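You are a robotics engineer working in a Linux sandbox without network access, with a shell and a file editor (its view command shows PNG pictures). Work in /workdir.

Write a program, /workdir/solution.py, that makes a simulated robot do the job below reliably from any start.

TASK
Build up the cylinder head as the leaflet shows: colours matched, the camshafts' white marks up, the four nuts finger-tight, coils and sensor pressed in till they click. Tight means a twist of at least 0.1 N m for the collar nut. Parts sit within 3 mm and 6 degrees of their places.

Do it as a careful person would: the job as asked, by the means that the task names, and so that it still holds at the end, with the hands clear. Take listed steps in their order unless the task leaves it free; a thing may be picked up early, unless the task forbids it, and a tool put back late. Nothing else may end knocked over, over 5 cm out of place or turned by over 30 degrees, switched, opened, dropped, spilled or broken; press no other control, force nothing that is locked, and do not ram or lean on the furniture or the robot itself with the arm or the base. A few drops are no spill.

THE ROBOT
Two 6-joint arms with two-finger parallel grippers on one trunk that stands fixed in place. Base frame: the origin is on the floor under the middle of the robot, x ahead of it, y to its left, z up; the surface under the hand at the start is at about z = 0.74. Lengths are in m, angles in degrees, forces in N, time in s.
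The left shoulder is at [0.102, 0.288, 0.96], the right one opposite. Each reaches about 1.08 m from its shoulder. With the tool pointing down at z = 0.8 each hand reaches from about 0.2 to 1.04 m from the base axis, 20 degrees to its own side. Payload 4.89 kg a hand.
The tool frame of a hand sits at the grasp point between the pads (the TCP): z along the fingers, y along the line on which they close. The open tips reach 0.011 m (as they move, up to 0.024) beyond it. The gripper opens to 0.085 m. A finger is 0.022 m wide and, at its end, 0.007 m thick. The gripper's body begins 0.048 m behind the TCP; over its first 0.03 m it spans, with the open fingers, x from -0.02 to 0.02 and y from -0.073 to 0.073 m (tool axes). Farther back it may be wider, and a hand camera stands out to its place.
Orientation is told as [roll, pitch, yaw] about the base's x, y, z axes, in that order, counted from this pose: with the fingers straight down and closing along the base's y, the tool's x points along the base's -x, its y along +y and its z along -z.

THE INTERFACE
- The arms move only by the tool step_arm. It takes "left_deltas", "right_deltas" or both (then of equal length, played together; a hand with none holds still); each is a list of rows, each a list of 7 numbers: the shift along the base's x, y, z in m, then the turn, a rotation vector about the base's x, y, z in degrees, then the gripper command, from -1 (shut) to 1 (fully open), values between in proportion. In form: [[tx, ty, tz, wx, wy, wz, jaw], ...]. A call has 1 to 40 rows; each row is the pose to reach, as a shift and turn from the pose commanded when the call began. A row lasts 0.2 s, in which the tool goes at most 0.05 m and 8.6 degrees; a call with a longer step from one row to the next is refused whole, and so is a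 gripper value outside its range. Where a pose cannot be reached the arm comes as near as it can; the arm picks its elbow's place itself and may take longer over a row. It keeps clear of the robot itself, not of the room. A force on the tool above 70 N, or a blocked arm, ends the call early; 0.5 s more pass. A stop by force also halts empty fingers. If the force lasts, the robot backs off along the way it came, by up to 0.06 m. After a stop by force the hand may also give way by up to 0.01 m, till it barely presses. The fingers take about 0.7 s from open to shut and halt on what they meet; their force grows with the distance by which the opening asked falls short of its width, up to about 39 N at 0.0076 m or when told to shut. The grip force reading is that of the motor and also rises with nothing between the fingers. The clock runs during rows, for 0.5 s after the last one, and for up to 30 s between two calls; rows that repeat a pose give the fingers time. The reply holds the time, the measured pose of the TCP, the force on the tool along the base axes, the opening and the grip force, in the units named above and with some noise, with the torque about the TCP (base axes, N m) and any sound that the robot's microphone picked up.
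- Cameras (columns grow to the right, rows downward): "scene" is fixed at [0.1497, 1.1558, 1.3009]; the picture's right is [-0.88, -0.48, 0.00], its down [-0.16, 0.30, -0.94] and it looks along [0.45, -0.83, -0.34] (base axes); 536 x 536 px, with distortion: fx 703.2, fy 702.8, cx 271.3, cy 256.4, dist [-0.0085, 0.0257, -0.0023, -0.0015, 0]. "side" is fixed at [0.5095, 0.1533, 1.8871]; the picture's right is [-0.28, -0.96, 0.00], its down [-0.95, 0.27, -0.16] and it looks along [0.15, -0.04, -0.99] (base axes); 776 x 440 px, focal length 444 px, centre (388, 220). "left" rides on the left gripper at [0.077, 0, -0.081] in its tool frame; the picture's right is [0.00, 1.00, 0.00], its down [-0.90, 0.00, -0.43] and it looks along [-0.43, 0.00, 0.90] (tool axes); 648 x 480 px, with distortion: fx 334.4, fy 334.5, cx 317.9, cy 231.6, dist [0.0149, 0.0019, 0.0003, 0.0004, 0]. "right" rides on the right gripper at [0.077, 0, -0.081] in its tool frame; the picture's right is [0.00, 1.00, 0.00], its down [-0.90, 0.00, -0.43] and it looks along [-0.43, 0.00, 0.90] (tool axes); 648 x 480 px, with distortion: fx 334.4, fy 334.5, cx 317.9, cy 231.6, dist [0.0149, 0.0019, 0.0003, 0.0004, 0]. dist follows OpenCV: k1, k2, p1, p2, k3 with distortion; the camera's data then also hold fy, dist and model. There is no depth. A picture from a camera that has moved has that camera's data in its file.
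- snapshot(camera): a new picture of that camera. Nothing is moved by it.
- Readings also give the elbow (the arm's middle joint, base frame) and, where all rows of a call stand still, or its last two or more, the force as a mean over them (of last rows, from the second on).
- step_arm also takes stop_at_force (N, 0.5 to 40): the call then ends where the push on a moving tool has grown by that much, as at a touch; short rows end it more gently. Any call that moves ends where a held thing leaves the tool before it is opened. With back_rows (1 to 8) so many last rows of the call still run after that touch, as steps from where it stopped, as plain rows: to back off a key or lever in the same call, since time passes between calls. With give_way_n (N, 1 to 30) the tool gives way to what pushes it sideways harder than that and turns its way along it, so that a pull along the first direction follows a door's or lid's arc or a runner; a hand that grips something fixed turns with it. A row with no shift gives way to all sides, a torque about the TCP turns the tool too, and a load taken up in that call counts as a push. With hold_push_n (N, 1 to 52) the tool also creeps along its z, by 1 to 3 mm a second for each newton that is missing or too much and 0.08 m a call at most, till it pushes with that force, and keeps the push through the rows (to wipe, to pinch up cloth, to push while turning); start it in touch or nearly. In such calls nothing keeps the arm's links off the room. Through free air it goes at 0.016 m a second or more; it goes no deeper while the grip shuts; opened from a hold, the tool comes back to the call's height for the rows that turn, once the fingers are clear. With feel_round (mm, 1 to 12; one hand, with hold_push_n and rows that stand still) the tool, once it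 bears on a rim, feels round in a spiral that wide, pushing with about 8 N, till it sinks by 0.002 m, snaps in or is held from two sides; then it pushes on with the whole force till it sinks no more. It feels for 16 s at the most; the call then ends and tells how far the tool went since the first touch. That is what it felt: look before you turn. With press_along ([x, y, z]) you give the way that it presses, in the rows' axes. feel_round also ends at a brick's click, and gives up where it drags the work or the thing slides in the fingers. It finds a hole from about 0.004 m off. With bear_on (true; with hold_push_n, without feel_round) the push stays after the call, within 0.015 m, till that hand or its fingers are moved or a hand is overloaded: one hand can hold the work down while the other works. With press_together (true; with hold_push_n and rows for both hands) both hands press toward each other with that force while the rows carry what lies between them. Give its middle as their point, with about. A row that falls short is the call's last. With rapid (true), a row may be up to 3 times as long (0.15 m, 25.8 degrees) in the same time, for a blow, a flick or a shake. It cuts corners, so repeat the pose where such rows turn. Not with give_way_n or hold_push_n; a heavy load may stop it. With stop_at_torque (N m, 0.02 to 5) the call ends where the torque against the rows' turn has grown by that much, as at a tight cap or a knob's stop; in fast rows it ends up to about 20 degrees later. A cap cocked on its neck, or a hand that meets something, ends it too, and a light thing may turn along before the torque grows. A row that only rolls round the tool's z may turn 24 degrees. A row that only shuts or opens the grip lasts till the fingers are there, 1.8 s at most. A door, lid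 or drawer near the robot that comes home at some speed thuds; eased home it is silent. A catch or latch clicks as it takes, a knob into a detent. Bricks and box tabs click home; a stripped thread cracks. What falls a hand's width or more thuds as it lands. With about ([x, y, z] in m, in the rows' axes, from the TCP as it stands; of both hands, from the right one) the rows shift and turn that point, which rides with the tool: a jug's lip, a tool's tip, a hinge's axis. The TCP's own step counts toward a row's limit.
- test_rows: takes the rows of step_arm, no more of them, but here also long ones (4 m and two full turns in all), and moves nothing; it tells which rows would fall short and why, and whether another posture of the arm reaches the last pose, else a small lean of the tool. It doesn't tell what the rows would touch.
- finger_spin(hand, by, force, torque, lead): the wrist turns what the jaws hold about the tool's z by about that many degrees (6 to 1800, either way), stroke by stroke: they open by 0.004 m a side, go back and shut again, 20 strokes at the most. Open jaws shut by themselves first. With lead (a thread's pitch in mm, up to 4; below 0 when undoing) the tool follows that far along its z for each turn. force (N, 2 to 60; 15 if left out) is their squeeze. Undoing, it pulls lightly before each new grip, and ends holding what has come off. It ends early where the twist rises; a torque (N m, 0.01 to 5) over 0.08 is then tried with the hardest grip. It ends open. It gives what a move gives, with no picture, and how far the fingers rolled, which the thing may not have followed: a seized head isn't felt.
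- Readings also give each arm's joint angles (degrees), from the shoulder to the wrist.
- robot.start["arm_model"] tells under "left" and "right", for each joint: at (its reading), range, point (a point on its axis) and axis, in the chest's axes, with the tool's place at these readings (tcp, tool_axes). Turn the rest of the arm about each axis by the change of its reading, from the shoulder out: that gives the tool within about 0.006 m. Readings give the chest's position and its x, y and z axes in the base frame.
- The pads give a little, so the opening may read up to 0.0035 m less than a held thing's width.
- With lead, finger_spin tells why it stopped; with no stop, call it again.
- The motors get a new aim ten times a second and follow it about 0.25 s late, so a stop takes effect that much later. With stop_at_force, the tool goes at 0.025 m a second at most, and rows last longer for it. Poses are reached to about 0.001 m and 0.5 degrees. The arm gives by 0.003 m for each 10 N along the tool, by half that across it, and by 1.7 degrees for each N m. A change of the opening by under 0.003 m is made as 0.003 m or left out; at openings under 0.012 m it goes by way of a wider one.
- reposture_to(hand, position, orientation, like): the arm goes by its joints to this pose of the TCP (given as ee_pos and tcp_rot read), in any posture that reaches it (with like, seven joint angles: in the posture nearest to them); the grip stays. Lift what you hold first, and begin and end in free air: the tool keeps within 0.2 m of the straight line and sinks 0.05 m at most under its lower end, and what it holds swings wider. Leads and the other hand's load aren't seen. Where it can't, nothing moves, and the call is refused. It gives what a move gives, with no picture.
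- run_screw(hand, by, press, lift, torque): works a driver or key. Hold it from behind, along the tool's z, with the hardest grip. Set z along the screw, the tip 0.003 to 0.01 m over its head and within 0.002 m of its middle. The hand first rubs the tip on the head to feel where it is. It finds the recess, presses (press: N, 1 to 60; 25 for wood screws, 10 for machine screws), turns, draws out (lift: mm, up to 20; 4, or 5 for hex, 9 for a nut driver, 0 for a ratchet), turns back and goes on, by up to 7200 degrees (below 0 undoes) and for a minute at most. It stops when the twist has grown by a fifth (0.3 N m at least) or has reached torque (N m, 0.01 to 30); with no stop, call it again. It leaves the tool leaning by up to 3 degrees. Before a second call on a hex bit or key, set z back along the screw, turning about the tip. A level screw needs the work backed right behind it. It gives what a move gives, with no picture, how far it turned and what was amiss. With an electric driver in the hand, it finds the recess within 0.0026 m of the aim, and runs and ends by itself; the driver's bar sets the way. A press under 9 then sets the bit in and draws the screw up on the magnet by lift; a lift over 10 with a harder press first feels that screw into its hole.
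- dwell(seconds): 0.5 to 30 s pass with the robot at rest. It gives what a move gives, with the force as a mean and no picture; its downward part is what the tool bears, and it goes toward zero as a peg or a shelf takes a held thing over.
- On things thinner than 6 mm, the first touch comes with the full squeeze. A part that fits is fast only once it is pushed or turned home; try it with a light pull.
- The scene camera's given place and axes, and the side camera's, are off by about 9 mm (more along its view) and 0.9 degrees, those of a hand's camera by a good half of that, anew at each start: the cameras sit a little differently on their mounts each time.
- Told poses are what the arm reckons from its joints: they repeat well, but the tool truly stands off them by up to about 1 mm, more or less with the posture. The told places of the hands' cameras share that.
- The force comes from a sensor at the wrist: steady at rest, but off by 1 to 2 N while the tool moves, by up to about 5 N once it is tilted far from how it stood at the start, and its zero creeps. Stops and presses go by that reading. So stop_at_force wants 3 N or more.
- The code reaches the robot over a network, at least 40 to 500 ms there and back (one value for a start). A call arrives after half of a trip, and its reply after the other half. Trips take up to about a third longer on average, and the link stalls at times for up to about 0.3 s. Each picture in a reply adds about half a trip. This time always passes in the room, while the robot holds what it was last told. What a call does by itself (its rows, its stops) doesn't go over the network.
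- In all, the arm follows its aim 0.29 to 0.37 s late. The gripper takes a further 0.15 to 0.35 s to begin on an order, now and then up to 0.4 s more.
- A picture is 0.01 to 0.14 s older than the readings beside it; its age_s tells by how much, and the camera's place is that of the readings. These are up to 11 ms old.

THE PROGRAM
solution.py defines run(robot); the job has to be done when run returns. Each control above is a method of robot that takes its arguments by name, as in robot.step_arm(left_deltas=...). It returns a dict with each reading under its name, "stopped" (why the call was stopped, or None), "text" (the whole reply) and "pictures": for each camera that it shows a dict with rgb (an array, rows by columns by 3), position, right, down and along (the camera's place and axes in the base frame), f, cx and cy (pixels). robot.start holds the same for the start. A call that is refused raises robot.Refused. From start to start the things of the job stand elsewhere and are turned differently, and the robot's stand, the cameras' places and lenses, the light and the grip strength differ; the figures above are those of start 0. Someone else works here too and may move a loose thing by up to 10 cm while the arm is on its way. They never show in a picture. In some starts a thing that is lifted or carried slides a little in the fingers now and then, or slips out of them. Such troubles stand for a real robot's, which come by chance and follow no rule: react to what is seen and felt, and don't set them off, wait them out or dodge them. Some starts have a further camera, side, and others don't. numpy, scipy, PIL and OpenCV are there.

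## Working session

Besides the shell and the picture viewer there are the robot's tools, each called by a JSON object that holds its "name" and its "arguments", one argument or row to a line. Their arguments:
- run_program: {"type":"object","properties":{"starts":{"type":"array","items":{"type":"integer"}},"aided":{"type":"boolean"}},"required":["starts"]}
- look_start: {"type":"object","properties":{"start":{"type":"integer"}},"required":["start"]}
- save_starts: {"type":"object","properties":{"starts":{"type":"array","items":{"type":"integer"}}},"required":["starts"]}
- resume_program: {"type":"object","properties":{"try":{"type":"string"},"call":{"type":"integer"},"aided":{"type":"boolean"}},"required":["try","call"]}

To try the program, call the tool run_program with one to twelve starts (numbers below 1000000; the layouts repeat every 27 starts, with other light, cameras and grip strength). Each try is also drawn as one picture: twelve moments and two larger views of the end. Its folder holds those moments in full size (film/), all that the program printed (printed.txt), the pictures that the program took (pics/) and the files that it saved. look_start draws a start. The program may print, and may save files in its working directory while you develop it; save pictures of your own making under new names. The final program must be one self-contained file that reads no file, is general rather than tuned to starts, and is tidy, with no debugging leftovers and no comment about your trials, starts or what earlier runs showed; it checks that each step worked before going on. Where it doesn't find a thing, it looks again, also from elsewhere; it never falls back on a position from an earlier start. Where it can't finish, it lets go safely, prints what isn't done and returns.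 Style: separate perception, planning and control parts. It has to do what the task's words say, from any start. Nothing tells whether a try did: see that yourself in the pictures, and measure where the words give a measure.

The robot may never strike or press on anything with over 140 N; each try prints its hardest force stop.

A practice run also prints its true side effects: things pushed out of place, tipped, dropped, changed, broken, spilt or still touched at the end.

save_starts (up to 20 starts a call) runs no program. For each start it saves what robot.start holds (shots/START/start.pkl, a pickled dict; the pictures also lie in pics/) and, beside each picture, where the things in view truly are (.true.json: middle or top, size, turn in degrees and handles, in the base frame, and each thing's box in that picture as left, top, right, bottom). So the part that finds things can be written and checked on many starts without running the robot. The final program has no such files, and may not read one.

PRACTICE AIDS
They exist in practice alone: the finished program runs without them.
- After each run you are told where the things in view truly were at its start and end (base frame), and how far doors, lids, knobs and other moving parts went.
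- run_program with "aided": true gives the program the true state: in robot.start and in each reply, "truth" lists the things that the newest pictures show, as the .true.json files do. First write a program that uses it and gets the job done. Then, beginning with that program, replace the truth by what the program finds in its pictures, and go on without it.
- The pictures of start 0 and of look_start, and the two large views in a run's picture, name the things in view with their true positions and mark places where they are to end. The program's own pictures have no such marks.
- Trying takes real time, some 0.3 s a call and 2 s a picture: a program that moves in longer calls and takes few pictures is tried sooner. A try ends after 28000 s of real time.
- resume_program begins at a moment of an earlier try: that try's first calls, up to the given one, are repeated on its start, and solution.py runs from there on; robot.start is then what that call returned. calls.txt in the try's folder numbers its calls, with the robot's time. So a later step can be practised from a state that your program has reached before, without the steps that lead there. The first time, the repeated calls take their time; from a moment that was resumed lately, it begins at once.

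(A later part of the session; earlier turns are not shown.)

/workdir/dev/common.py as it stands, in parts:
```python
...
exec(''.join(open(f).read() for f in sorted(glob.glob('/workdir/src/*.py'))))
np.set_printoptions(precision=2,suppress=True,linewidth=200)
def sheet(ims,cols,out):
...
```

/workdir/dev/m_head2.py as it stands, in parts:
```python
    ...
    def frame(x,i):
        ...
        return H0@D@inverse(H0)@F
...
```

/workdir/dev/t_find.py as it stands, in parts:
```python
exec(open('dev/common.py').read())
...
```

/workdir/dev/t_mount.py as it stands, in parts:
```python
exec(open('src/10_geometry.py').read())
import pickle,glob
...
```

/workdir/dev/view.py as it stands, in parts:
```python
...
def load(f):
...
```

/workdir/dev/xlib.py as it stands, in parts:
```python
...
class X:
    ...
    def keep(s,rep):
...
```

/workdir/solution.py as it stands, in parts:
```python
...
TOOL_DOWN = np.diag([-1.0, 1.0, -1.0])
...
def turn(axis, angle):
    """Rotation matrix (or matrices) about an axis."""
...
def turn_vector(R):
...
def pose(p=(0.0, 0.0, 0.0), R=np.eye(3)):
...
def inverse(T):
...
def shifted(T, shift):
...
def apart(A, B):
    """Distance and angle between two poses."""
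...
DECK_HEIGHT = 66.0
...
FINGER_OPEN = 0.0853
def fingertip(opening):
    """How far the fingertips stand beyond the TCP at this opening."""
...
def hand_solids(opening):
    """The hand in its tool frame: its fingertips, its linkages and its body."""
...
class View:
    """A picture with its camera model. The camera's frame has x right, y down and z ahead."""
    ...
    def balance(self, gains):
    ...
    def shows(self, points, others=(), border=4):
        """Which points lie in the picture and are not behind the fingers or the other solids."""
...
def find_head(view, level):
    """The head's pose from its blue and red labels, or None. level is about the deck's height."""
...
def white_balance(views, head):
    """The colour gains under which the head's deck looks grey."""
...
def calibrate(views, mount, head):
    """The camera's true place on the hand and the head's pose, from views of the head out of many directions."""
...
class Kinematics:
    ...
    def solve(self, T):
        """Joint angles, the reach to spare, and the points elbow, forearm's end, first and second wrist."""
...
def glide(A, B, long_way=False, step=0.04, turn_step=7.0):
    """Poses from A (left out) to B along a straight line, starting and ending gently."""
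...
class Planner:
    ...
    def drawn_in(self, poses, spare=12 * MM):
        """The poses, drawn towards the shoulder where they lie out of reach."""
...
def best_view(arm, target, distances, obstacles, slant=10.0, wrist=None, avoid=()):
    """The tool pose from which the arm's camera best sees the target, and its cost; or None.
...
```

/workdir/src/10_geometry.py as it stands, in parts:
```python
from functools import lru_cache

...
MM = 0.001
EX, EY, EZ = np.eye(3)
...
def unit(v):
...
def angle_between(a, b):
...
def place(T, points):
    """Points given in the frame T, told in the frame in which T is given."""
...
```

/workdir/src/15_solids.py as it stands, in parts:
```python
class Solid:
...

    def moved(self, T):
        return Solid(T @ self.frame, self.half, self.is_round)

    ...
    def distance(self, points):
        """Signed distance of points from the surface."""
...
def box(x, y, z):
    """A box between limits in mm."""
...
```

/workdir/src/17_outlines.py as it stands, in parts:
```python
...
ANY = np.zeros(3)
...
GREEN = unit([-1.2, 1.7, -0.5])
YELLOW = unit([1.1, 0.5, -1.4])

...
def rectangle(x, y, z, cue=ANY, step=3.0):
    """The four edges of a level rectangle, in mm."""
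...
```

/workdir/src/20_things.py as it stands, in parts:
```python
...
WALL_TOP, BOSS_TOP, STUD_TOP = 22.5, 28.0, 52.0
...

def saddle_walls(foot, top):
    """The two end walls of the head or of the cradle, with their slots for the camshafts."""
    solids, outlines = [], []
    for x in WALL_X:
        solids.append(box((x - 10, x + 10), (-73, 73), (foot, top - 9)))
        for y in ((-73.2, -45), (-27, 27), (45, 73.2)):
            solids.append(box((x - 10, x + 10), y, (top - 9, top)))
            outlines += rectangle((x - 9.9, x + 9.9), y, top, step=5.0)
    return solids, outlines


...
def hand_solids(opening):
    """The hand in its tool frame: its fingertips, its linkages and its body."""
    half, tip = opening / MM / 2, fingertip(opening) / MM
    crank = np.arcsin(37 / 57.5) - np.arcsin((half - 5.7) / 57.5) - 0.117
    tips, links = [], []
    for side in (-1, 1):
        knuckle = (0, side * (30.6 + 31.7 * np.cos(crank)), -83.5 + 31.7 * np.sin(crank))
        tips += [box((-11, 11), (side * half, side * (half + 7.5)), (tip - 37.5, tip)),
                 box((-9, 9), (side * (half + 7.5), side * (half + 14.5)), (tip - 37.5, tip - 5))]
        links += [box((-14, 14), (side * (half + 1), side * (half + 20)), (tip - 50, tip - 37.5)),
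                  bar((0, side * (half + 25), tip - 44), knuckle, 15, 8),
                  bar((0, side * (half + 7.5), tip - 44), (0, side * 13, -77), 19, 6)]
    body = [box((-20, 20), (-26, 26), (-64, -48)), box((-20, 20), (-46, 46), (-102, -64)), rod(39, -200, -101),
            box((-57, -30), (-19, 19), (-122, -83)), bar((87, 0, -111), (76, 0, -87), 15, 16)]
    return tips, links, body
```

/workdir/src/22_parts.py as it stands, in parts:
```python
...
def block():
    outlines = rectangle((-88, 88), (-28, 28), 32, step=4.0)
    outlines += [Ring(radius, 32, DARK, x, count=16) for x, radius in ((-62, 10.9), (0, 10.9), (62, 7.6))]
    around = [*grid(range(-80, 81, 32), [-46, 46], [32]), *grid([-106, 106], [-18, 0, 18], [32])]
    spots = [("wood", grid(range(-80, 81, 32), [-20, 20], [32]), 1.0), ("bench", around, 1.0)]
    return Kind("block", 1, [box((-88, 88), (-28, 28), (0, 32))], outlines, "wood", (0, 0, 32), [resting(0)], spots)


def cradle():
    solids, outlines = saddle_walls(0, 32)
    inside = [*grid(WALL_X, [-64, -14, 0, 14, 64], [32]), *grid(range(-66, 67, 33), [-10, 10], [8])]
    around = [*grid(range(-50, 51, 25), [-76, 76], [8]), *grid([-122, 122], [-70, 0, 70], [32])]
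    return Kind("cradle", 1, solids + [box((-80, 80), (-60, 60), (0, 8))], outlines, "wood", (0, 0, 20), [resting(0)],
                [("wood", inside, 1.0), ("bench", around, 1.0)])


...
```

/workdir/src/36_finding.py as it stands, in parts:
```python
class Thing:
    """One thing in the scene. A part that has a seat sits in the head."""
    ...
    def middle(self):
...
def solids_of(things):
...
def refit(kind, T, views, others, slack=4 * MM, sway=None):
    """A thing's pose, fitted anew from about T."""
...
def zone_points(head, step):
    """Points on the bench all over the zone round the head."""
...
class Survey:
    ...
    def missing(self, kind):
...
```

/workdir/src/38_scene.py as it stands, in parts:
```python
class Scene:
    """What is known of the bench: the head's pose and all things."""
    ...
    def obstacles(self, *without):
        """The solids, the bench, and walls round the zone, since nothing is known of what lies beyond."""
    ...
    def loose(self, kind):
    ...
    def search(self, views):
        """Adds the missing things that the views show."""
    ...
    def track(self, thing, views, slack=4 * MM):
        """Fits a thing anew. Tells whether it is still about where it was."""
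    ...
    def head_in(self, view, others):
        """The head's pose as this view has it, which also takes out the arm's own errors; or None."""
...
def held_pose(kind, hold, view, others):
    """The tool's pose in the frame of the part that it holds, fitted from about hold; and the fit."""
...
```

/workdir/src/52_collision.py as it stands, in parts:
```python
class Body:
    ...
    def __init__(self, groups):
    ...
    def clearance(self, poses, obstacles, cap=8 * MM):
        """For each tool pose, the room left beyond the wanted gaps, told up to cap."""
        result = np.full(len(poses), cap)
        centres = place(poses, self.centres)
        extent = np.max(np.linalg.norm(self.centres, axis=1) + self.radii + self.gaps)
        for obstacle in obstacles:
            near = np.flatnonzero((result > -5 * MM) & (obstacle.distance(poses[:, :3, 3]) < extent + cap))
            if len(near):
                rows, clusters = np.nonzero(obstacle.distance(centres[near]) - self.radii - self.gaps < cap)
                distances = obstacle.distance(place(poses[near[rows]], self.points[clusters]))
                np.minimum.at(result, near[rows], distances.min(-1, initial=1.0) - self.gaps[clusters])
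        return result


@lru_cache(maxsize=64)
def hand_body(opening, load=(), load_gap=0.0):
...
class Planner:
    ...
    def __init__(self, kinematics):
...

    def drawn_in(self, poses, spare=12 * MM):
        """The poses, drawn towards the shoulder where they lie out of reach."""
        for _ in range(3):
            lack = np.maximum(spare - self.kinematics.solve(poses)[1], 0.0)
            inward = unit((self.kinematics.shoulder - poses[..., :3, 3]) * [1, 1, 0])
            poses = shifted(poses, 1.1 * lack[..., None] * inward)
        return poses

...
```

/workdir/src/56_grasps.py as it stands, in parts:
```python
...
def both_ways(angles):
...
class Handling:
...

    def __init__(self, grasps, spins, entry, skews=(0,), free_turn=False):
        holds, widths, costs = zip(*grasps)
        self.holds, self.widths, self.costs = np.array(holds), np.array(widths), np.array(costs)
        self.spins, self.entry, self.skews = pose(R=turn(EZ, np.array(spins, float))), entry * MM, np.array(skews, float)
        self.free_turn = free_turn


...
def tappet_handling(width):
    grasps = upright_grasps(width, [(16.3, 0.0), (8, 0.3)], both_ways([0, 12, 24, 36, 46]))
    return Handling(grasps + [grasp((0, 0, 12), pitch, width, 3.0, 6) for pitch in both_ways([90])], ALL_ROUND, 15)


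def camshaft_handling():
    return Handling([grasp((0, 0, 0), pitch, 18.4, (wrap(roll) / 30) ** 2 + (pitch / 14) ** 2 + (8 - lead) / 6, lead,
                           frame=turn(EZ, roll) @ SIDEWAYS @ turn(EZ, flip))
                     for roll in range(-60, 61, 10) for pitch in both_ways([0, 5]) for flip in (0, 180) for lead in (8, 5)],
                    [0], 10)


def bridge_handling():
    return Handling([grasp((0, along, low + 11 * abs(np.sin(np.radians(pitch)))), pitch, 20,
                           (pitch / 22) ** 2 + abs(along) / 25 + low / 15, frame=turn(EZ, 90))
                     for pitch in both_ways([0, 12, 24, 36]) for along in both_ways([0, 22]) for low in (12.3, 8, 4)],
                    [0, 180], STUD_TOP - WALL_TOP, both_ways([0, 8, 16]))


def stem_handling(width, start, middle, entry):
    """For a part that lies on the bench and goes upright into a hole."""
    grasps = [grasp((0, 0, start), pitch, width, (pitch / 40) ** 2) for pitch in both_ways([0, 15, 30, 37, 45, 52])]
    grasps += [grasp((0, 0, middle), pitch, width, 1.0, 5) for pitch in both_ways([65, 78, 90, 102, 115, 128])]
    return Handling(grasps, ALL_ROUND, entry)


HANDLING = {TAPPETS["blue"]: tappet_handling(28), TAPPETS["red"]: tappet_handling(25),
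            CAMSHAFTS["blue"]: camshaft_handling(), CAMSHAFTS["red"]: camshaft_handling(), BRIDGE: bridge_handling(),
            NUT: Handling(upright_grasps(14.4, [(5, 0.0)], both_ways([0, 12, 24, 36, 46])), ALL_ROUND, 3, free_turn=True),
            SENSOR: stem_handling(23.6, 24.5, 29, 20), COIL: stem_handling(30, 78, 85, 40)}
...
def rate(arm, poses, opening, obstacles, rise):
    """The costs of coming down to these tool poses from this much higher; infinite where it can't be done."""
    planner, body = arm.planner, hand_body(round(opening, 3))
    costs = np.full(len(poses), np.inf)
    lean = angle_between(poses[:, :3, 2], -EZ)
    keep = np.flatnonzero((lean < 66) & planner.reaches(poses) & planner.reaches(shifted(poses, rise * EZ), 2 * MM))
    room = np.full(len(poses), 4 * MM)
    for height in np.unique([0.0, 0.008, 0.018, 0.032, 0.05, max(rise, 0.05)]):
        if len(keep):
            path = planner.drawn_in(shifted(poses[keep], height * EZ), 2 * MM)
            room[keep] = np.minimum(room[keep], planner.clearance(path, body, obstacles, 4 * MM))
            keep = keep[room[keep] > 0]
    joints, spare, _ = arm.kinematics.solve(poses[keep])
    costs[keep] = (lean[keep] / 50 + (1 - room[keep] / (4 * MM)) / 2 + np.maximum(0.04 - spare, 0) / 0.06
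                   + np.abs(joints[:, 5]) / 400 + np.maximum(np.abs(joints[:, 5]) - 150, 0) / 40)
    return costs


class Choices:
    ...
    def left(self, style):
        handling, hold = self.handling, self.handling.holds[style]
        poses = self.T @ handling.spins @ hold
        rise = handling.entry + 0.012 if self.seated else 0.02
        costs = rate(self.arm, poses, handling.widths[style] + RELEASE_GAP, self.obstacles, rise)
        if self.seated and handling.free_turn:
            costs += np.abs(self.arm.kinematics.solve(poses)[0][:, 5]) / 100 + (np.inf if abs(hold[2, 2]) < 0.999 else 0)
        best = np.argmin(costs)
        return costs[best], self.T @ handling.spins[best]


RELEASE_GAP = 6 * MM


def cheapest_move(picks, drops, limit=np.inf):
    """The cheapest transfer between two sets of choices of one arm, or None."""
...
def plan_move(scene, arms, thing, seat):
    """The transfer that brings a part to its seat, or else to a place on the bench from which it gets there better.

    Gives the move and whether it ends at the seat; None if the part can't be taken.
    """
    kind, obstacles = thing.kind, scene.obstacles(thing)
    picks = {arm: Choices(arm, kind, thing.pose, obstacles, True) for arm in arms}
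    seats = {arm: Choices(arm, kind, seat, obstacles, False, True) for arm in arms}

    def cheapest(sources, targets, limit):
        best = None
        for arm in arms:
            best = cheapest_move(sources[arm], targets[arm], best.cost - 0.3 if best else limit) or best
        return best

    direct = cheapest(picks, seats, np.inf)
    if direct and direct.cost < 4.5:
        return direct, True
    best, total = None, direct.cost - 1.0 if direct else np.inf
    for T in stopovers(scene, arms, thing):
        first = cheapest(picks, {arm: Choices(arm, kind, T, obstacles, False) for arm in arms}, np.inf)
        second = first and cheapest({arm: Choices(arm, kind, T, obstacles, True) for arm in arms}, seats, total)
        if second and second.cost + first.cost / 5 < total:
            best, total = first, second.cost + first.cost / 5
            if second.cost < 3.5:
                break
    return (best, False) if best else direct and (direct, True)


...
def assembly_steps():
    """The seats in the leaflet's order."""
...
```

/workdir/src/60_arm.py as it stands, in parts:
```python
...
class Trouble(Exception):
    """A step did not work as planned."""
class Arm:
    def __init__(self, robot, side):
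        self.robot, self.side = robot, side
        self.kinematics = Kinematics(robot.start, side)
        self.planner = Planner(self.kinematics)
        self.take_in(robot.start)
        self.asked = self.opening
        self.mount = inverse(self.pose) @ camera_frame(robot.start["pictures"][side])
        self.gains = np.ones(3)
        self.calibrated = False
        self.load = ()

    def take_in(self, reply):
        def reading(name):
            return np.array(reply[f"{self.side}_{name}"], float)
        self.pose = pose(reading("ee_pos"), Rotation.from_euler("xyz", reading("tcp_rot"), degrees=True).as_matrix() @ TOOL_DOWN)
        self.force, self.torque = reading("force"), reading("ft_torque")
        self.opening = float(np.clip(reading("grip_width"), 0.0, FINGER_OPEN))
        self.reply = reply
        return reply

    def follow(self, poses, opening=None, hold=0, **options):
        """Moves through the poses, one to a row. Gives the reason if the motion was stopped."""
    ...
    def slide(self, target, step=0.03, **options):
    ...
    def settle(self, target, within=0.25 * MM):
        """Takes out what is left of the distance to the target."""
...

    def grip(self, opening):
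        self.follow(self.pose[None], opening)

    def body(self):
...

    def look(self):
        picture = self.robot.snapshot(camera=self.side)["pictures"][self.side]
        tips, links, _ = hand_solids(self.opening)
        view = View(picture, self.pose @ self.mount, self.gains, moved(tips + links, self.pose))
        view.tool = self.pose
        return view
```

View /workdir/pics/a.png

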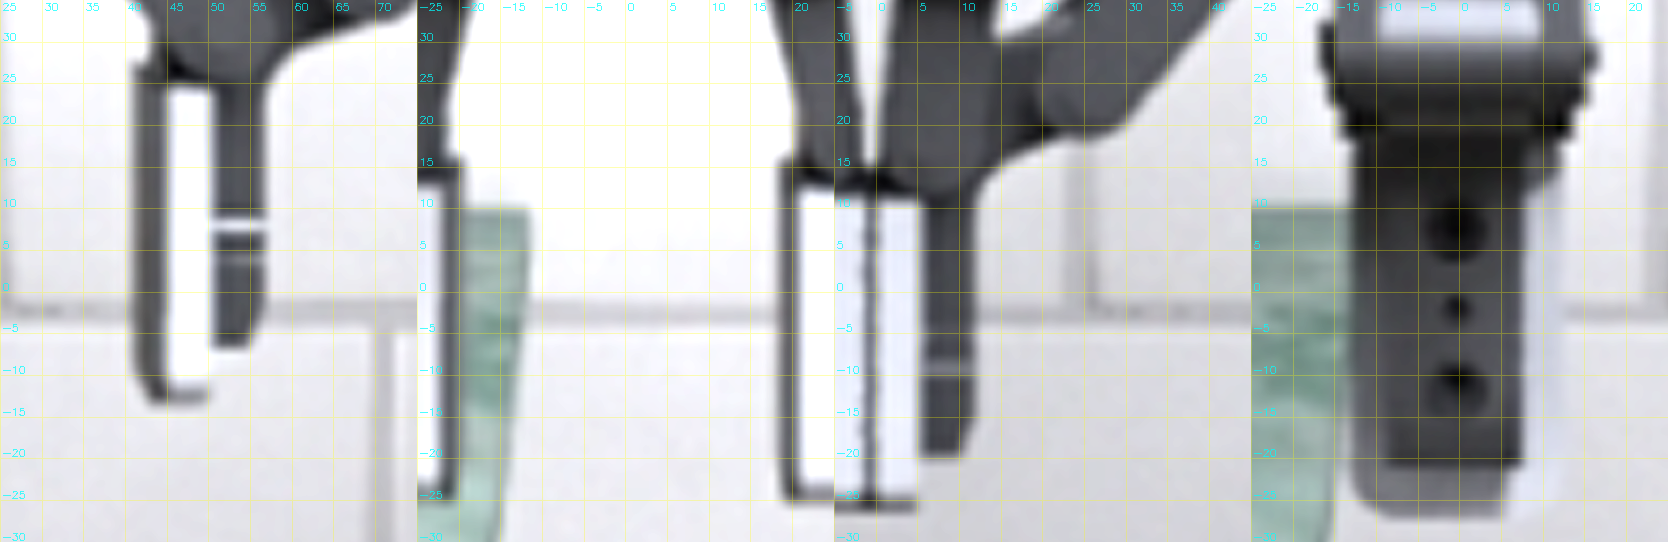

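```bash
cd /workdir && python3 - <<'E'
import re
def sub(f,a,b,n=1):
    s=open(f).read(); assert a in s,(f,a); open(f,'w').write(s.replace(a,b))
sub('src/20_things.py','''box((-11, 11), (side * half, side * (half + 7.5)), (tip - 37.5, tip)),
                 box((-9, 9), (side * (half + 7.5), side * (half + 14.5)), (tip - 37.5, tip - 5))]''','''box((-11, 11), (side * half, side * (half + 7)), (tip - 37.5, tip)),
                 box((-8.5, 8.5), (side * (half + 7), side * (half + 13.3)), (tip - 37.5, tip - 6))]''')
sub('src/20_things.py','def saddle_walls(foot, top):','def saddle_walls(foot, top, cue=ANY):')
sub('src/20_things.py','y, top, step=5.0)','y, top, cue, 5.0)')
sub('src/17_outlines.py','YELLOW = unit([1.1, 0.5, -1.4])','WOOD = unit([2.0, 0.7, 0.0])')
sub('src/22_parts.py','saddle_walls(0, 32)\n','saddle_walls(0, 32, WOOD)\n    outlines += rectangle((-78, 78), (-60, 60), 8, WOOD, 5.0)[:2]\n')
sub('src/22_parts.py','rectangle((-88, 88), (-28, 28), 32, step=4.0)','rectangle((-88, 88), (-28, 28), 32, WOOD, 4.0)')
sub('src/15_solids.py','''    def moved(self, T):
        return Solid''','''    @cached_property
    def bounds(self):
        extent = np.abs(self.frame[:3, :3]) @ self.half
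        return np.array([self.frame[:3, 3] - extent, self.frame[:3, 3] + extent])

    def moved(self, T):
        return Solid''')
sub('src/10_geometry.py','import lru_cache','import cached_property, lru_cache')
s=open('src/52_collision.py').read()
a=s.index('        extent = np.max(np.linalg.norm(self.centres'); b=s.index('@lru_cache')
s=s[:a]+'''        margins = self.radii + self.gaps + cap
        for obstacle, near in neighbours(centres, margins, obstacles):
            rows, clusters = np.nonzero((obstacle.distance(centres[:, near]) < margins[near]) & (result > -5 * MM)[:, None])
            distances = obstacle.distance(place(poses[rows], self.points[near[clusters]]))
            np.minimum.at(result, rows, distances.min(-1, initial=1.0) - self.gaps[near[clusters]])
        return result


def neighbours(tracks, margins, obstacles):
    """Each obstacle that may come within the margins of some tracks (poses x tracks x 3), with those tracks."""
    low, high = tracks.min(0, initial=9.0) - margins[:, None], tracks.max(0, initial=-9.0) + margins[:, None]
    bounds = np.array([obstacle.bounds for obstacle in obstacles]).reshape(-1, 2, 3)
    near = ((bounds[:, None, 0] < high) & (bounds[:, None, 1] > low)).all(-1)
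    return [(obstacles[i], np.flatnonzero(near[i])) for i in np.flatnonzero(near.any(1))]


'''+s[b:]
a=s.index('        for obstacle in obstacles:\n            if obstacle.frame[2, 3]'); b=s.index('    def drawn_in')
s=s[:a]+'''        for obstacle, near in neighbours(links, np.full(links.shape[1], self.WRIST_RADIUS + cap), obstacles):
            result = np.minimum(result, obstacle.distance(links[:, near]).min(-1) - self.WRIST_RADIUS)
        return result

'''+s[b:]
open('src/52_collision.py','w').write(s)
f='src/56_grasps.py'
sub(f,'''for roll in range(-60, 61, 10) for pitch in both_ways([0, 5]) for flip in (0, 180) for lead in (8, 5)],
                    [0], 10)''','''for roll in both_ways([0, 5, 10, 16, 24, 34, 46, 60]) for pitch in both_ways([0, 5, 15])
                     for flip in (0, 180) for lead in (7, 4.5)], [0], 10, 4.0, release=3.5)''')
sub(f,'def __init__(self, grasps, spins, entry, skews=(0,), free_turn=False):','def __init__(self, grasps, spins, entry, fair, skews=(0,), release=6.0, free_turn=False):')
sub(f,'        self.free_turn = free_turn','        self.fair, self.release, self.free_turn = fair, release * MM, free_turn')
sub(f,'ALL_ROUND, 15)','ALL_ROUND, 15, 2.8)')
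sub(f,'STUD_TOP - WALL_TOP, both','STUD_TOP - WALL_TOP, 3.6, both')
sub(f,'ALL_ROUND, entry)','ALL_ROUND, entry, 4.8)')
sub(f,'ALL_ROUND, 3, free','ALL_ROUND, 3, 3.0, free')
sub(f,'+ RELEASE_GAP,','+ handling.release,')
sub(f,'RELEASE_GAP = 6 * MM\n\n\n','')
sub(f,'direct.cost < 4.5','direct.cost < HANDLING[kind].fair')
sub(f,'second.cost < 3.5','second.cost < HANDLING[kind].fair - 1.0')
sub(f,'keep = keep[room[keep] > 0]','keep = keep[room[keep] > -1.2 * MM]')
sub(f,'(1 - room[keep] / (4 * MM)) / 2 +','(1 - room[keep] / (4 * MM)) / 2 + np.maximum(-room[keep], 0) / MM\n                   +')
sub(f,'''        if self.seated and handling.free_turn:''','''        costs += self.seated * (angle_between(poses[:, :3, 2], -EZ) / 50) ** 2
        if self.seated and handling.free_turn:''')
E
python3 dev/t_find.py | sed 's/\[.*\] .*leaflet/leaflet/' | tr '\n' ';'; echo; (python3 dev/t_plan.py 0 1 2 3 4 7 8 > /tmp/p1 &  python3 dev/t_plan.py 10 13 14 15 16 17 25 > /tmp/p2; wait); cat /tmp/p1 /tmp/p2 | sed -E 's/[a-z][0-9]:[lr][01]\.[0-9]\(0>0\) //g'
```

```text
0 6.5 leaflet 0.61 | block 0.77 | cradle 0.51;1 5.6 leaflet 0.66 | block 0.79 | cradle 0.75;2 8.1 leaflet 0.40 | block 0.68 | cradle 0.46;3 5.9 leaflet 0.59 | block 0.78 | cradle 0.60;4 7.1 leaflet 0.34 | block 0.85 | cradle 0.59;7 5.1 leaflet 0.34 | block 0.87 | cradle 0.64;8 6.0 leaflet 0.52 | block 0.77 | cradle 0.76;10 7.9 leaflet 0.65 | block 0.66 | cradle 0.70;13 6.1 leaflet 0.58 | block 0.85 | cradle 0.66;14 5.7 leaflet 0.52 | block 0.76 | cradle 0.76;15 5.9 leaflet 0.60 | block 0.77 | cradle 0.77;16 5.3 leaflet 0.59 | block 0.75 | cradle 0.71;17 5.3 leaflet 0.50 | block 0.74 | cradle 0.79;25 6.2 leaflet 0.43 | block 0.67 | cradle 0.40;
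0 6 bc:l2.6(9>10) rc:l2.3(17>16) b2:r3.0(12>12) n1:l1.3(12>12)+l0.0(0>0) n2:r0.9(12>12)+r0.2(0>0) n4:r1.0(12>12)+l0.1(0>0) ss:l4.2(42>45) c1:l3.2(57>30) c2:l3.2(57>30)
1 13 bc:l2.6(10>10) rc:l0.9(7>7)+l2.2(17>16) n1:l0.9(12>12)+l0.0(0>0) n4:r0.9(12>12)+l0.0(0>0) ss:l1.4(0>0)+l3.5(53>37) c1:l1.9(2>3)+l2.9(56>30) c2:r2.5(21>15)+l2.8(56>30)
2 7 b4:l2.6(24>24)+l0.4(0>0) bc:l3.0(11>11) rc:l2.2(14>16) n1:r0.0(0>0)+l0.0(0>0) n3:r1.0(12>12)+l0.0(0>0) n4:r2.0(12>12)+l0.0(0>0) ss:r3.5(61>30) c1:r4.6(44>45) c2:r1.9(15>3)+l3.0(56>30)
3 8 b4:l1.3(12>12) bc:l4.9(15>16) rc:l2.3(20>16) b1:r1.6(12>12) ss:l4.3(44>45) c1:r2.0(14>15)+l2.9(56>30) c2:r1.7(15>3)+l2.8(56>30)
4 10 b3:l2.4(24>24)+r0.4(0>0) r1:NONE bc:l0.8(5>7)+r2.9(10>11) rc:l2.2(15>16) b2:r3.5(15>12) n1:NONE n3:r0.9(12>12)+l0.1(0>0) n4:r0.9(12>12)+r0.4(0>0) ss:r3.4(60>30) c1:l3.1(57>30) c2:l3.5(50>37)
7 8 b1:r1.5(12>12) r2:l2.4(24>24)+l0.5(0>0) bc:l3.5(8>7) rc:l2.2(18>16) n3:r1.0(12>12)+l0.1(0>0) n4:r2.8(24>24)+l0.1(0>0) ss:r2.9(60>30) c1:l1.6(15>3)+l2.9(56>30) c2:r1.5(3>3)+l2.8(56>30)
8 6 b3:l1.4(12>12) bc:l3.1(11>10) rc:l2.2(16>16) b2:r2.1(12>12) n1:l1.1(12>12)+l0.0(0>0) ss:r1.7(1>0)+l3.2(60>30) c1:r4.5(44>45) c2:r4.7(51>37)
10 21 bc:r2.2(16>16) rc:r2.1(16>16) b1:NONE n2:l0.9(12>12)+r0.2(0>0) n3:NONE n4:r0.9(12>12)+r0.4(0>0) ss:r2.7(27>25)+r3.1(60>30) c1:r2.8(41>41)+r3.1(56>30) c2:r4.6(44>45)
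13 6 bc:l2.5(16>16) rc:l2.3(16>16) n4:r0.9(12>12)+l0.0(0>0) ss:r3.3(60>30) c1:r1.5(3>3)+l2.9(56>30)
14 13 bc:l1.4(12>11)+l3.5(7>5) rc:l2.2(15>16) b1:r3.1(12>12) n4:NONE ss:r1.5(1>0)+l3.7(53>37) c1:NONE c2:l3.0(57>30)
15 11 b3:l1.5(12>12) bc:l3.9(9>7) rc:l2.2(16>16) b1:NONE b2:r1.5(1>0) ss:r3.3(25>25)+l3.2(60>30) c1:r0.9(15>15) c2:r3.4(50>37)
16 9 b3:l1.4(12>12) bc:l2.3(16>16) rc:l2.4(16>17) b1:l0.5(1>0) b2:r3.5(15>12)+l1.4(0>0) n2:l0.9(12>12)+l0.3(0>0) ss:l2.1(0>0)+l3.2(60>30) c1:l1.8(15>3)+r3.0(56>30) c2:r3.4(50>37)
17 10 bc:l2.2(17>16) rc:l2.1(16>16) b1:l1.6(12>12) n1:r3.0(24>24)+r0.0(0>0) n3:l1.6(12>12)+r0.1(0>0) n4:r2.9(24>24)+l0.1(0>0) ss:r1.3(0>0)+r3.5(60>30) c1:NONE c2:r4.8(44>45)
25 15 r3:l2.8(24>24)+l0.4(0>0) bc:NONE rc:NONE ss:NONE c1:r2.9(21>15)+r2.9(56>30) c2:r2.8(27>28)+r3.0(56>30)
```

```bash
cd /workdir && python3 - <<'E'
def sub(f,a,b,n=1):
    s=open(f).read(); assert a in s,(f,a); open(f,'w').write(s.replace(a,b))
f='src/60_arm.py'
sub(f,'''        self.take_in(robot.start)
''','''        self.offset = np.zeros(3)
        self.take_in(robot.start)
''')
sub(f,'''        self.calibrated = False
''','')
sub(f,'''        self.pose = pose(reading("ee_pos"), Rotation.from_euler("xyz", reading("tcp_rot"), degrees=True).as_matrix() @ TOOL_DOWN)
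''','''        rotation = Rotation.from_euler("xyz", reading("tcp_rot"), degrees=True).as_matrix()
        self.pose = pose(reading("ee_pos") + self.offset, rotation @ TOOL_DOWN)
''')
sub(f,'''    def grip(self, opening):''','''    def feel_down(self, depth, force, step):
        """Goes straight down by at most this depth, in steps. Tells whether something was met on the way."""
        drops = np.linspace(0, depth, int(np.ceil(depth / step)) + 1)[1:]
        return bool(self.follow(shifted(np.tile(self.pose, (len(drops), 1, 1)), -drops[:, None] * EZ), stop_at_force=force))

    def grip(self, opening):''')
E
cat > src/70_job.py <<'E'
# ======================================================================================
# CONTROL: getting to know the bench
# ======================================================================================

BENCH_LEVEL = 0.74
HEAD_SEARCH = [(0.72, -0.05), (0.55, -0.42), (0.55, 0.42), (0.45, -0.1), (0.9, -0.35), (0.9, 0.35), (0.25, -0.6), (0.25, 0.6)]
CALIBRATION_VIEWS = [(-150, 15), (-90, 42), (-30, 20), (25, 45), (85, 15), (145, 35)]


class Lookout:
    """Moves the arms, one at a time, and keeps the scene up to date."""

    def __init__(self, robot):
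        self.robot = robot
        self.all_arms = [Arm(robot, side) for side in ("left", "right")]
        self.arms, self.active, self.scene = list(self.all_arms), None, None
        self.unknown = [box((-2000, 2000), (-2000, 2000), (0, BENCH_LEVEL / MM + 275))]

    def obstacles(self, arm, *without):
        others = [solid for other in self.all_arms if other is not arm for solid in other.solids()]
        return others + self.unknown + (self.scene.obstacles(*without) if self.scene else [])

    def travel(self, arm, target, *without, opening=None, hold=1):
        self.use(arm)
        if opening is not None and opening > arm.asked:
            arm.asked = opening
        way = arm.planner.way(arm.pose, target, arm.body(), self.obstacles(arm, *without))
        if way is None:
            raise Trouble("no free way")
        stopped = arm.follow(way, opening, hold)
        if stopped or apart(arm.pose, target)[0] > 4 * MM:
            raise Trouble(f"the {arm.side} arm did not get to its pose ({stopped})")

    def park(self, arm):
        out = np.sign(arm.kinematics.shoulder[1])
        self.active = arm
        self.travel(arm, pose(arm.kinematics.shoulder + [0.36, 0.03 * out, 0.2], turn(EZ, 20 * out) @ TOOL_DOWN), hold=0)
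        self.active = None

    def use(self, arm):
        if self.active not in (arm, None):
            self.park(self.active)
        self.active = arm

    def view_of(self, target, distances, arms=None, opening=None, **wishes):
        """A picture of the target by the arm that sees it best, or None if none can."""
        options = []
        for arm in arms or self.arms:
            found = best_view(arm, target, distances, self.unknown + (self.scene.obstacles() if self.scene else []), **wishes)
            if found:
                far = np.linalg.norm(target - arm.kinematics.shoulder)
                options.append((found[1] + 3 * far + 0.5 * (arm is not self.active), found[0], arm))
        if not options:
            return None
        _, T, arm = min(options, key=lambda option: option[0])
        self.travel(arm, T, opening=opening)
        return arm.look()

    def find_the_head(self):
        views = []
        for x, y in HEAD_SEARCH:
            views += filter(None, [self.view_of(np.array([x, y, BENCH_LEVEL]), (0.5, 0.46, 0.42), slant=5)])
            fit = views and find_head(views[-1], BENCH_LEVEL + DECK_HEIGHT * MM)
            if fit:
                self.scene = Scene(fit.pose)
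                return views
        raise Trouble("the cylinder head was not found")

    def scan(self, views, times, distances=(0.42, 0.46, 0.5)):
        """Adds views until they show each place in the zone this many times."""
        points = zone_points(self.scene.head, 30) + 0.01 * EZ
        local = place(inverse(self.scene.head), points) / MM
        points = points[(np.abs(local[:, 0]) < 500) & (local[:, 1] > -240) & (local[:, 1] < 370)]
        solids = self.scene.solids()
        points = points[np.min([solid.distance(points) for solid in solids], axis=0) > 8 * MM]
        if self.scene.bench is not None:
            points = points[[cv2.pointPolygonTest(self.scene.bench, tuple(point[:2]), True) > -0.02 for point in points]]
        distance, hopeless = np.linalg.norm(points[:, None] - points, axis=-1), np.zeros(len(points), bool)
        for _ in range(14):
            shown = sum(view.shows(points, solids, 20) & (angle_between(view.eye - points, EZ) < 42) for view in views)
            wanted = (shown < times) & ~hopeless
            gains = wanted * (np.exp(-(distance / 0.14) ** 2) @ wanted)
            if gains.max() < 3:
                break
            handy = np.linalg.norm(points - (self.active or self.arms[0]).pose[:3, 3], axis=1)
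            best = np.argmax(gains * np.exp(-handy / 0.4))
            hopeless |= distance[best] < 0.05
            views += filter(None, [self.view_of(points[best], distances, slant=5, avoid=[view.eye for view in views if times > 1])])
        return views

    def calibrate_cameras(self):
        """Finds each camera's true place on its hand, and the head's exact pose."""
        heads = {}
        for arm in sorted(self.all_arms, key=lambda arm: arm is not self.active):
            views, found = [], None
            for shift in (0, 25):
                for wrist, slant in CALIBRATION_VIEWS:
                    views += filter(None, [self.view_of(self.scene.head[:3, 3], (0.21, 0.25, 0.3), [arm], slant=slant, wrist=wrist + shift)])
                found = calibrate(views, arm.mount, self.scene.head)
                if found:
                    arm.mount, heads[arm] = found
                    arm.gains = white_balance([arm.corrected(view) for view in views], heads[arm])
                    break
        if not heads:
            raise Trouble("the cameras could not be calibrated")
        self.arms, poses = list(heads), np.array(list(heads.values()))
        self.scene.head = pose(poses[:, :3, 3].mean(0), Rotation.from_matrix(poses[:, :3, :3]).mean().as_matrix())
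        for arm in self.arms:
            arm.shift_by(self.scene.head[:3, 3] - heads[arm][:3, 3])

    def survey(self):
        for arm in self.all_arms:
            self.park(arm)
        views = self.scan(self.find_the_head(), 1)
        self.unknown = moved([box((-2000, 2000), (-2000, 2000), (-500, 55)), box((-2000, 2000), (190, 2000), (-500, 210))], self.scene.head)
        self.calibrate_cameras()
        views = [view.arm.corrected(view) for view in views if view.arm in self.arms]
        self.scene.search(views)
        for times in (2, 3):
            if any(self.scene.missing(kind) for kind in PARTS + [LEAFLET, BLOCK, CRADLE]):
                self.scene.search(self.scan(views, times))
        if not self.scene.missing(LEAFLET):
            self.unknown = []

    def look_for(self, kind, near):
        """Searches for a lost part, first round where it last was, then everywhere."""
        views = []
        for distances in ((0.3, 0.34, 0.38), (0.4, 0.44, 0.36)):
            views += filter(None, [self.view_of(near, distances, opening=FINGER_OPEN, avoid=[view.eye for view in views])])
            self.scene.search(views)
            if not self.scene.missing(kind):
                return
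        for times in (1, 2):
            self.scene.search(self.scan(views, times))
            if not self.scene.missing(kind):
                return
        raise Trouble(f"a {kind.name} can't be found")


# ======================================================================================
# CONTROL: the assembly
# ======================================================================================

class Job(Lookout):
    def __init__(self, robot):
        super().__init__(robot)
        self.held, self.hold = None, None

    def inspect(self, thing, move):
        """Looks at a part from close by, to take its pose anew."""
        arm, long = move.arm, thing.kind.radius > 0.07
        wrist = arm.kinematics.solve(move.take)[0][5]
        views = []
        for slant in (10, 35) if thing.kind in CAMSHAFTS.values() else (10,):
            views += filter(None, [self.view_of(thing.middle, (0.23, 0.27, 0.32) if long else (0.19, 0.23, 0.28, 0.33), [arm], FINGER_OPEN,
                                                slant=slant, wrist=wrist, avoid=[view.eye for view in views])])
        before = thing.pose  #dev
        if views and not self.scene.track(thing, views):
            self.lose(thing)
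        log('inspected', thing.kind.name, thing.pose[:3, 3] * 1000, 'moved', (thing.pose[:3, 3] - before[:3, 3]) * 1000, thing.pose[2, :3])  #dev
        return views

    def lose(self, thing):
        self.scene.things.remove(thing)
        self.look_for(thing.kind, thing.middle)
        raise Trouble(f"a {thing.kind.name} was not where it had been")

    def pick(self, thing, move, views):
        arm, relative = move.arm, inverse(thing.pose) @ move.take
        top = place(thing.pose, thing.kind.skin)[:, 2].max()
        rise = top + 0.022 - place(move.take, fingertip(move.width) * EZ)[2]
        self.travel(arm, arm.planner.drawn_in(shifted(move.take, rise * EZ), 4 * MM), opening=move.opening)
        before = thing.pose
        view = arm.look()
        if view.shows(thing.middle[None], self.scene.solids(thing))[0] and not self.scene.track(thing, [view]):
            self.lose(thing)
        if not self.scene.track(thing, views + [view]) or apart(before, thing.pose)[0] > 2.5 * MM:
            raise Trouble(f"a {thing.kind.name} has moved")
        take = thing.pose @ relative
        log('last look', (thing.pose[:3, 3] - before[:3, 3]) * 1000)  #dev
        way = glide(arm.pose, shifted(take, (rise - 0.018) * EZ), step=0.02)
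        if arm.follow(np.concatenate([way, glide(way[-1], take, step=0.005)]), stop_at_force=5):
            arm.slide(shifted(arm.pose, 0.03 * EZ))
            raise Trouble(f"the fingers met something at a {thing.kind.name}")
        arm.settle(take, 0.4 * MM)
        arm.grip(0.0)
        self.held, self.hold = thing, move.hold
        arm.load = tuple(moved(thing.kind.solids, inverse(self.hold)))
        self.check_grip(arm, move.width)
        arm.follow(arm.planner.drawn_in(glide(arm.pose, shifted(arm.pose, 0.035 * EZ), step=0.012), 2 * MM))
        self.check_grip(arm, move.width)

    def check_grip(self, arm, width):
        if not -4 * MM < arm.opening - width < 2 * MM:
            thing, self.held, arm.load = self.held, None, ()
            arm.grip(width + 8 * MM)
            arm.follow(arm.planner.drawn_in(glide(arm.pose, shifted(arm.pose, 0.04 * EZ)), 2 * MM))
            self.lose(thing)

    def let_go(self, arm, opening):
        self.held.pose = arm.pose @ inverse(self.hold)
        arm.grip(opening)
        self.held, arm.load = None, ()
        arm.follow(arm.planner.drawn_in(glide(arm.pose, shifted(arm.pose, 0.045 * EZ), step=0.015), 2 * MM))

    def hover(self, move, goal, rise):
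        """Carries the held part to this height above its goal and takes a new measure of how it is held."""
        arm = move.arm
        self.travel(arm, shifted(goal @ self.hold, rise * EZ), self.held)
        self.check_grip(arm, move.width)
        view = arm.look()
        hold, fit = held_pose(self.held.kind, self.hold, view, ())
        log('in hand', fit.x, 'q', round(fit.quality, 2), fit.count, 'doubt', fit.doubt)  #dev
        if fit.quality > 0.35:
            self.hold = hold
        return view

    def put_down(self, move):
        arm, thing = move.arm, self.held
        self.hover(move, move.goal, 0.02)
        arm.slide(shifted(move.goal @ self.hold, 0.006 * EZ))
        arm.feel_down(0.012, 3.5, 1.2 * MM)
        self.let_go(arm, move.width + HANDLING[thing.kind].release)

    def insert(self, move, seat):
        arm, thing, handling = move.arm, self.held, HANDLING[seat.kind]
        view = self.hover(move, move.goal, handling.entry + 0.008)
        head = self.scene.head_in(view, moved(thing.kind.solids, arm.pose @ inverse(self.hold)) + solids_of(t for t in self.scene.things if t is not thing))
        if head is None:
            log('head not seen')  #dev
            head = self.scene.head
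        log('head seen off by', (head[:3, 3] - self.scene.head[:3, 3]) * 1000, turn_vector(head[:3, :3] @ self.scene.head[:3, :3].T))  #dev
        spot = shifted(move.goal, place(head, seat.pose[:3, 3]) - move.goal[:3, 3])
        target = spot @ self.hold
        arm.settle(shifted(target, (handling.entry + 0.003) * EZ))
        met = arm.feel_down(handling.entry + 0.005, 3.5, 1.2 * MM)
        log('lowered', met, (arm.pose[:3, 3] - target[:3, 3]) * 1000, arm.force)  #dev
        if arm.pose[2, 3] - target[2, 3] > 3 * MM:
            raise SystemExit("stuck")
        self.let_go(arm, move.width + handling.release)
        thing.pose, thing.seat = self.scene.head @ inverse(head) @ spot, seat
        fit = refit(thing.kind, thing.pose, [arm.look()], self.scene.solids(thing))
        log('seated', (fit.pose[:3, 3] - thing.pose[:3, 3]) * 1000, round(fit.quality, 2), fit.count)  #dev

    def next_part(self, seat):
        """The loose part of the seat's kind that is best taken next, with its plan."""
        things = sorted(self.scene.loose(seat.kind), key=lambda thing: np.linalg.norm(thing.middle - self.scene.head[:3, 3]))
        for thing in things:
            plan = plan_move(self.scene, self.arms, thing, self.scene.head @ seat.pose)
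            if plan:
                return thing, plan[0]
        raise Trouble(f"no {seat.kind.name} can be taken")

    def fill(self, seat):
        for _ in range(8):
            try:
                thing, move = self.next_part(seat)
                views = self.inspect(thing, move)
                move, final = plan_move(self.scene, self.arms, thing, self.scene.head @ seat.pose)
                log('==', seat.name, move.arm.side, 'cost', round(move.cost, 1), 'final', final, 'lean', round(angle_between(move.take[:3, 2], -EZ)))  #dev
                self.pick(thing, move, views)
                if final:
                    return self.insert(move, seat)
                self.put_down(move)
            except Trouble as trouble:
                log('TROUBLE', trouble)  #dev
                if self.held:
                    raise
        raise Trouble(f"the {seat.name} could not be fitted")


def run(robot):
    job = Job(robot)
    job.survey()
    for seat in assembly_steps():
        job.fill(seat)
E
python3 - <<'E'
def sub(f,a,b,n=1):
    s=open(f).read(); assert a in s,(f,a); open(f,'w').write(s.replace(a,b))
f='/workdir/src/60_arm.py'
s=open(f).read(); s=s[:s.index('    def look(self)')]+'''    def look(self):
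        view = View(self.robot.snapshot(camera=self.side)["pictures"][self.side])
        view.arm, view.told_tool, view.opening = self, shifted(self.pose, -self.offset), self.opening
        return self.corrected(view)

    def corrected(self, view):
        """A view of this arm's camera, given what is known by now of the camera and the arm."""
        tips, links, _ = hand_solids(view.opening)
        view.tool = shifted(view.told_tool, self.offset)
        view.frame, view.screens = view.tool @ self.mount, moved(tips + links, view.tool)
        view.balance(self.gains)
        return view

    def shift_by(self, offset):
        """Takes into account that the tool truly stands this far off its told place."""
        self.pose, self.offset = shifted(self.pose, offset - self.offset), offset


'''
open(f,'w').write(s)
E
cat > dev/harness.py <<'E'


# ---- development harness ----
import pickle as _pk, time as _tm, traceback as _tb, os as _os
np.set_printoptions(precision=2, suppress=True, linewidth=220)
_LOG = open('log.txt', 'w'); _REC = []; _T0 = _tm.time(); _NOW = [0.0, 0]
def log(*a): print(f'[{_NOW[1]:3d} {_NOW[0]:6.1f}]', *a, file=_LOG, flush=True)
class _Robot:
    def __init__(s, r): s._r = r; s.start = r.start; s.Refused = r.Refused; s.truth = r.start.get('truth'); s.last = r.start
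    def __getattr__(s, name):
        f = getattr(s._r, name)
        def call(**kw):
            try: rep = f(**kw)
            except s.Refused as e:
                _NOW[1] += 1; log('    . REFUSED', name, e); raise
            _NOW[1] += 1; _NOW[0] = rep.get('time_s', _NOW[0]); s.last = rep; s.truth = rep.get('truth') or s.truth
            if name not in ('snapshot', 'test_rows'):
                h = kw.get('hand') or ('left' if 'left_deltas' in kw else 'right' if 'right_deltas' in kw else (_JOB[0].active or _JOB[0].arms[0]).side)
                extra = [l for l in rep['text'].split('\n') if l and not l.startswith(('time_s', 'left_', 'right_', 'chest', 'left joints', 'right joints'))]
                rows = kw.get(h + '_deltas')
                log('    .', name.replace('step_arm', ''), h[0], len(rows) if rows else '', {k: (np.round(v, 2).tolist()) for k, v in kw.items() if 'deltas' not in k and k != 'hand'} or '', (np.array(rep[h + '_ee_pos']) * 1000).round(1), np.array(rep[h + '_tcp_rot']), 'F', np.array(rep[h + '_force']), 'T', np.array(rep[h + '_ft_torque']), 'w', round(rep[h + '_grip_width'] * 1000, 1), rep[h + '_finger_force'], ' | '.join(extra))
            return rep
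        return call
_look = Arm.look
def _look2(self):
    v = _look(self); v.index = len(_REC); j = _JOB[0]
    _REC.append(dict(side=self.side, tool=self.pose, opening=self.opening, mount=self.mount, gains=self.gains, call=_NOW[1], head=j.scene and j.scene.head, hold=j.hold if j.held else None, held=j.held and j.held.kind.name,
                     things=[(t.kind.name, t.pose, t.seat and t.seat.name) for t in j.scene.things if t is not j.held] if j.scene else []))
    _pk.dump(_REC, open('rec.pkl', 'wb')); log('    . look', self.side, v.index)
    return v
Arm.look = _look2
_JOB = [None]; _init = Job.__init__; _fill = Job.fill; _survey = Job.survey
_KINDS = {k.name: k for k in PARTS + [LEAFLET, BLOCK, CRADLE]}
def _init2(self, robot): _JOB[0] = self; _init(self, robot)
def _save(j, name):
    _pk.dump(dict(call=_NOW[1], start=j.robot.start, head=j.scene.head, bench=j.scene.bench, active=j.active and j.active.side, used=[a.side for a in j.arms],
                  things=[(t.kind.name, t.pose, t.seat and t.seat.name) for t in j.scene.things],
                  arms={a.side: dict(mount=a.mount, gains=a.gains, offset=a.offset, asked=a.asked, pose=a.pose, opening=a.opening) for a in j.all_arms}), open(f'state_{name}.pkl', 'wb'))
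def _fill2(self, seat):
    if any(t.seat and t.seat.name == seat.name for t in self.scene.things): return
    _save(self, seat.name.replace(' ', '')); log('#### STATE before', seat.name, 'call', _NOW[1], 'real', round(_tm.time() - _T0))
    if seat.name == globals().get('_STOP'): raise SystemExit('stop')
    return _fill(self, seat)
def _survey2(self):
    if not globals().get('_RESUME'):
        _survey(self); log('found', {k: k2.count - self.scene.missing(k2) for k, k2 in _KINDS.items() if self.scene.missing(k2)} or 'all', 'head', self.scene.head[:3, 3] * 1000, [a.offset * 1000 for a in self.arms]); return
    st = _STATE; seats = {s.name: s for s in assembly_steps()}; _NOW[1] = st['call']
    self.scene = Scene(st['head']); self.scene.bench = st['bench']; self.unknown = []
    for k, T, s in st['things']:
        self.scene.things.append(Thing(_KINDS[k], T)); self.scene.things[-1].seat = seats.get(s)
    for a in self.all_arms:
        a.__dict__.update(st['arms'][a.side])
        if a.side == st['active']: self.active = a
    self.arms = [a for a in self.all_arms if a.side in st['used']]
Job.__init__, Job.fill, Job.survey = _init2, _fill2, _survey2
_run = run
def run(robot):
    global _STATE
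    r = _Robot(robot)
    if globals().get('_RESUME'): _STATE = _pk.load(open(_RESUME, 'rb')); r.start = _STATE['start']
    try: _run(r)
    except BaseException:
        log(_tb.format_exc()); print(_tb.format_exc()[-300:])
    log('real time', round(_tm.time() - _T0), 'cpu', round(_tm.process_time()))
E
cat > build.sh <<'E'
#!/bin/bash
# usage: build.sh [STOP seat] [RESUME state file] [extra file]
cd /workdir; cat src/*.py $3 dev/harness.py > solution.py
echo "_STOP = '$1'; _RESUME = '$2'" >> solution.py
python3 -c "import ast;ast.parse(open('solution.py').read())"
[ -n "$2" ] && python3 -c "import pickle;print('call',pickle.load(open('$2','rb'))['call'])"; true
E
chmod +x build.sh; ./build.sh "nut 1"; sed -i 's/^np.set_printoptions/log=lambda *a:None\nnp.set_printoptions/' dev/common.py
```

```text
(no output)
```

{"name": "run_program", "arguments": {
  "starts": [0]
}}

```text
start 0: the program ran to its end; ended at 200 s after 99 calls; force stops 0; side effects: th blue0 is still touched; picture: runs/007_start0/film.png
truly, at the start (base frame, m): red-dot tappet middle [0.651, 0.185, 0.752], turned 75.0 degrees; red-dot tappet middle [0.661, 0.016, 0.752], turned 11.0 degrees; red-dot tappet middle [0.622, 0.405, 0.752], turned 56.0 degrees; red-dot tappet middle [0.704, 0.218, 0.752], turned -57.0 degrees; red-band camshaft middle [0.783, 0.305, 0.771], turned -89.0 degrees; blue-dot tappet middle [0.682, 0.331, 0.752], turned 171.0 degrees; blue-dot tappet middle [0.593, 0.116, 0.752], turned -51.0 degrees; blue-dot tappet middle [0.635, -0.077, 0.752], turned -2.0 degrees; blue-dot tappet middle [0.626, 0.353, 0.752], turned -116.0 degrees; blue-band camshaft middle [0.855, 0.306, 0.771], turned -89.0 degrees; bearing bridge middle [0.79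, -0.2, 0.75], turned -98.0 degrees; bearing bridge middle [1.009, -0.29, 0.75], turned 139.0 degrees; collar nut middle [0.636, -0.193, 0.747], turned -139.0 degrees; collar nut middle [0.925, 0.041, 0.747], turned -25.0 degrees; collar nut middle [0.932, -0.07, 0.747], turned -103.0 degrees; collar nut middle [0.87, -0.365, 0.747], turned -38.0 degrees
truly, at the end (base frame, m): red-dot tappet middle [0.651, 0.185, 0.752], turned 75.0 degrees; red-dot tappet middle [0.661, 0.016, 0.752], turned 11.0 degrees; red-dot tappet middle [0.622, 0.405, 0.752], turned 56.0 degrees; red-dot tappet middle [0.704, 0.218, 0.752], turned -57.0 degrees; red-band camshaft middle [0.783, 0.305, 0.771], turned -89.0 degrees; blue-dot tappet middle [0.801, 0.053, 0.815], turned 95.0 degrees; blue-dot tappet middle [0.801, -0.037, 0.803], turned 11.0 degrees; blue-dot tappet middle [0.801, 0.087, 0.803], turned 68.0 degrees; blue-dot tappet middle [0.626, 0.353, 0.752], turned -116.0 degrees; blue-band camshaft middle [0.855, 0.306, 0.771], turned -89.0 degrees; bearing bridge middle [0.79, -0.2, 0.75], turned -98.0 degrees; bearing bridge middle [1.009, -0.29, 0.75], turned 139.0 degrees; collar nut middle [0.636, -0.193, 0.747], turned -139.0 degrees; collar nut middle [0.925, 0.041, 0.747], turned -25.0 degrees; collar nut middle [0.932, -0.07, 0.747], turned -103.0 degrees; collar nut middle [0.87, -0.365, 0.747], turned -38.0 degrees
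(seat)
    ~~~~~~~~^^^^^^
  File "solution.py", line 1902, in _fill2
    return _fill(self, seat)
  File "solution.py", line 1846, in fill
    return self.insert(move, seat)
           ~~~~~~~~~~~^^^^^^^^^^^^
  File "solution.py", line 1822, in insert
    raise SystemExit("stuck")
SystemExit: stuck
```

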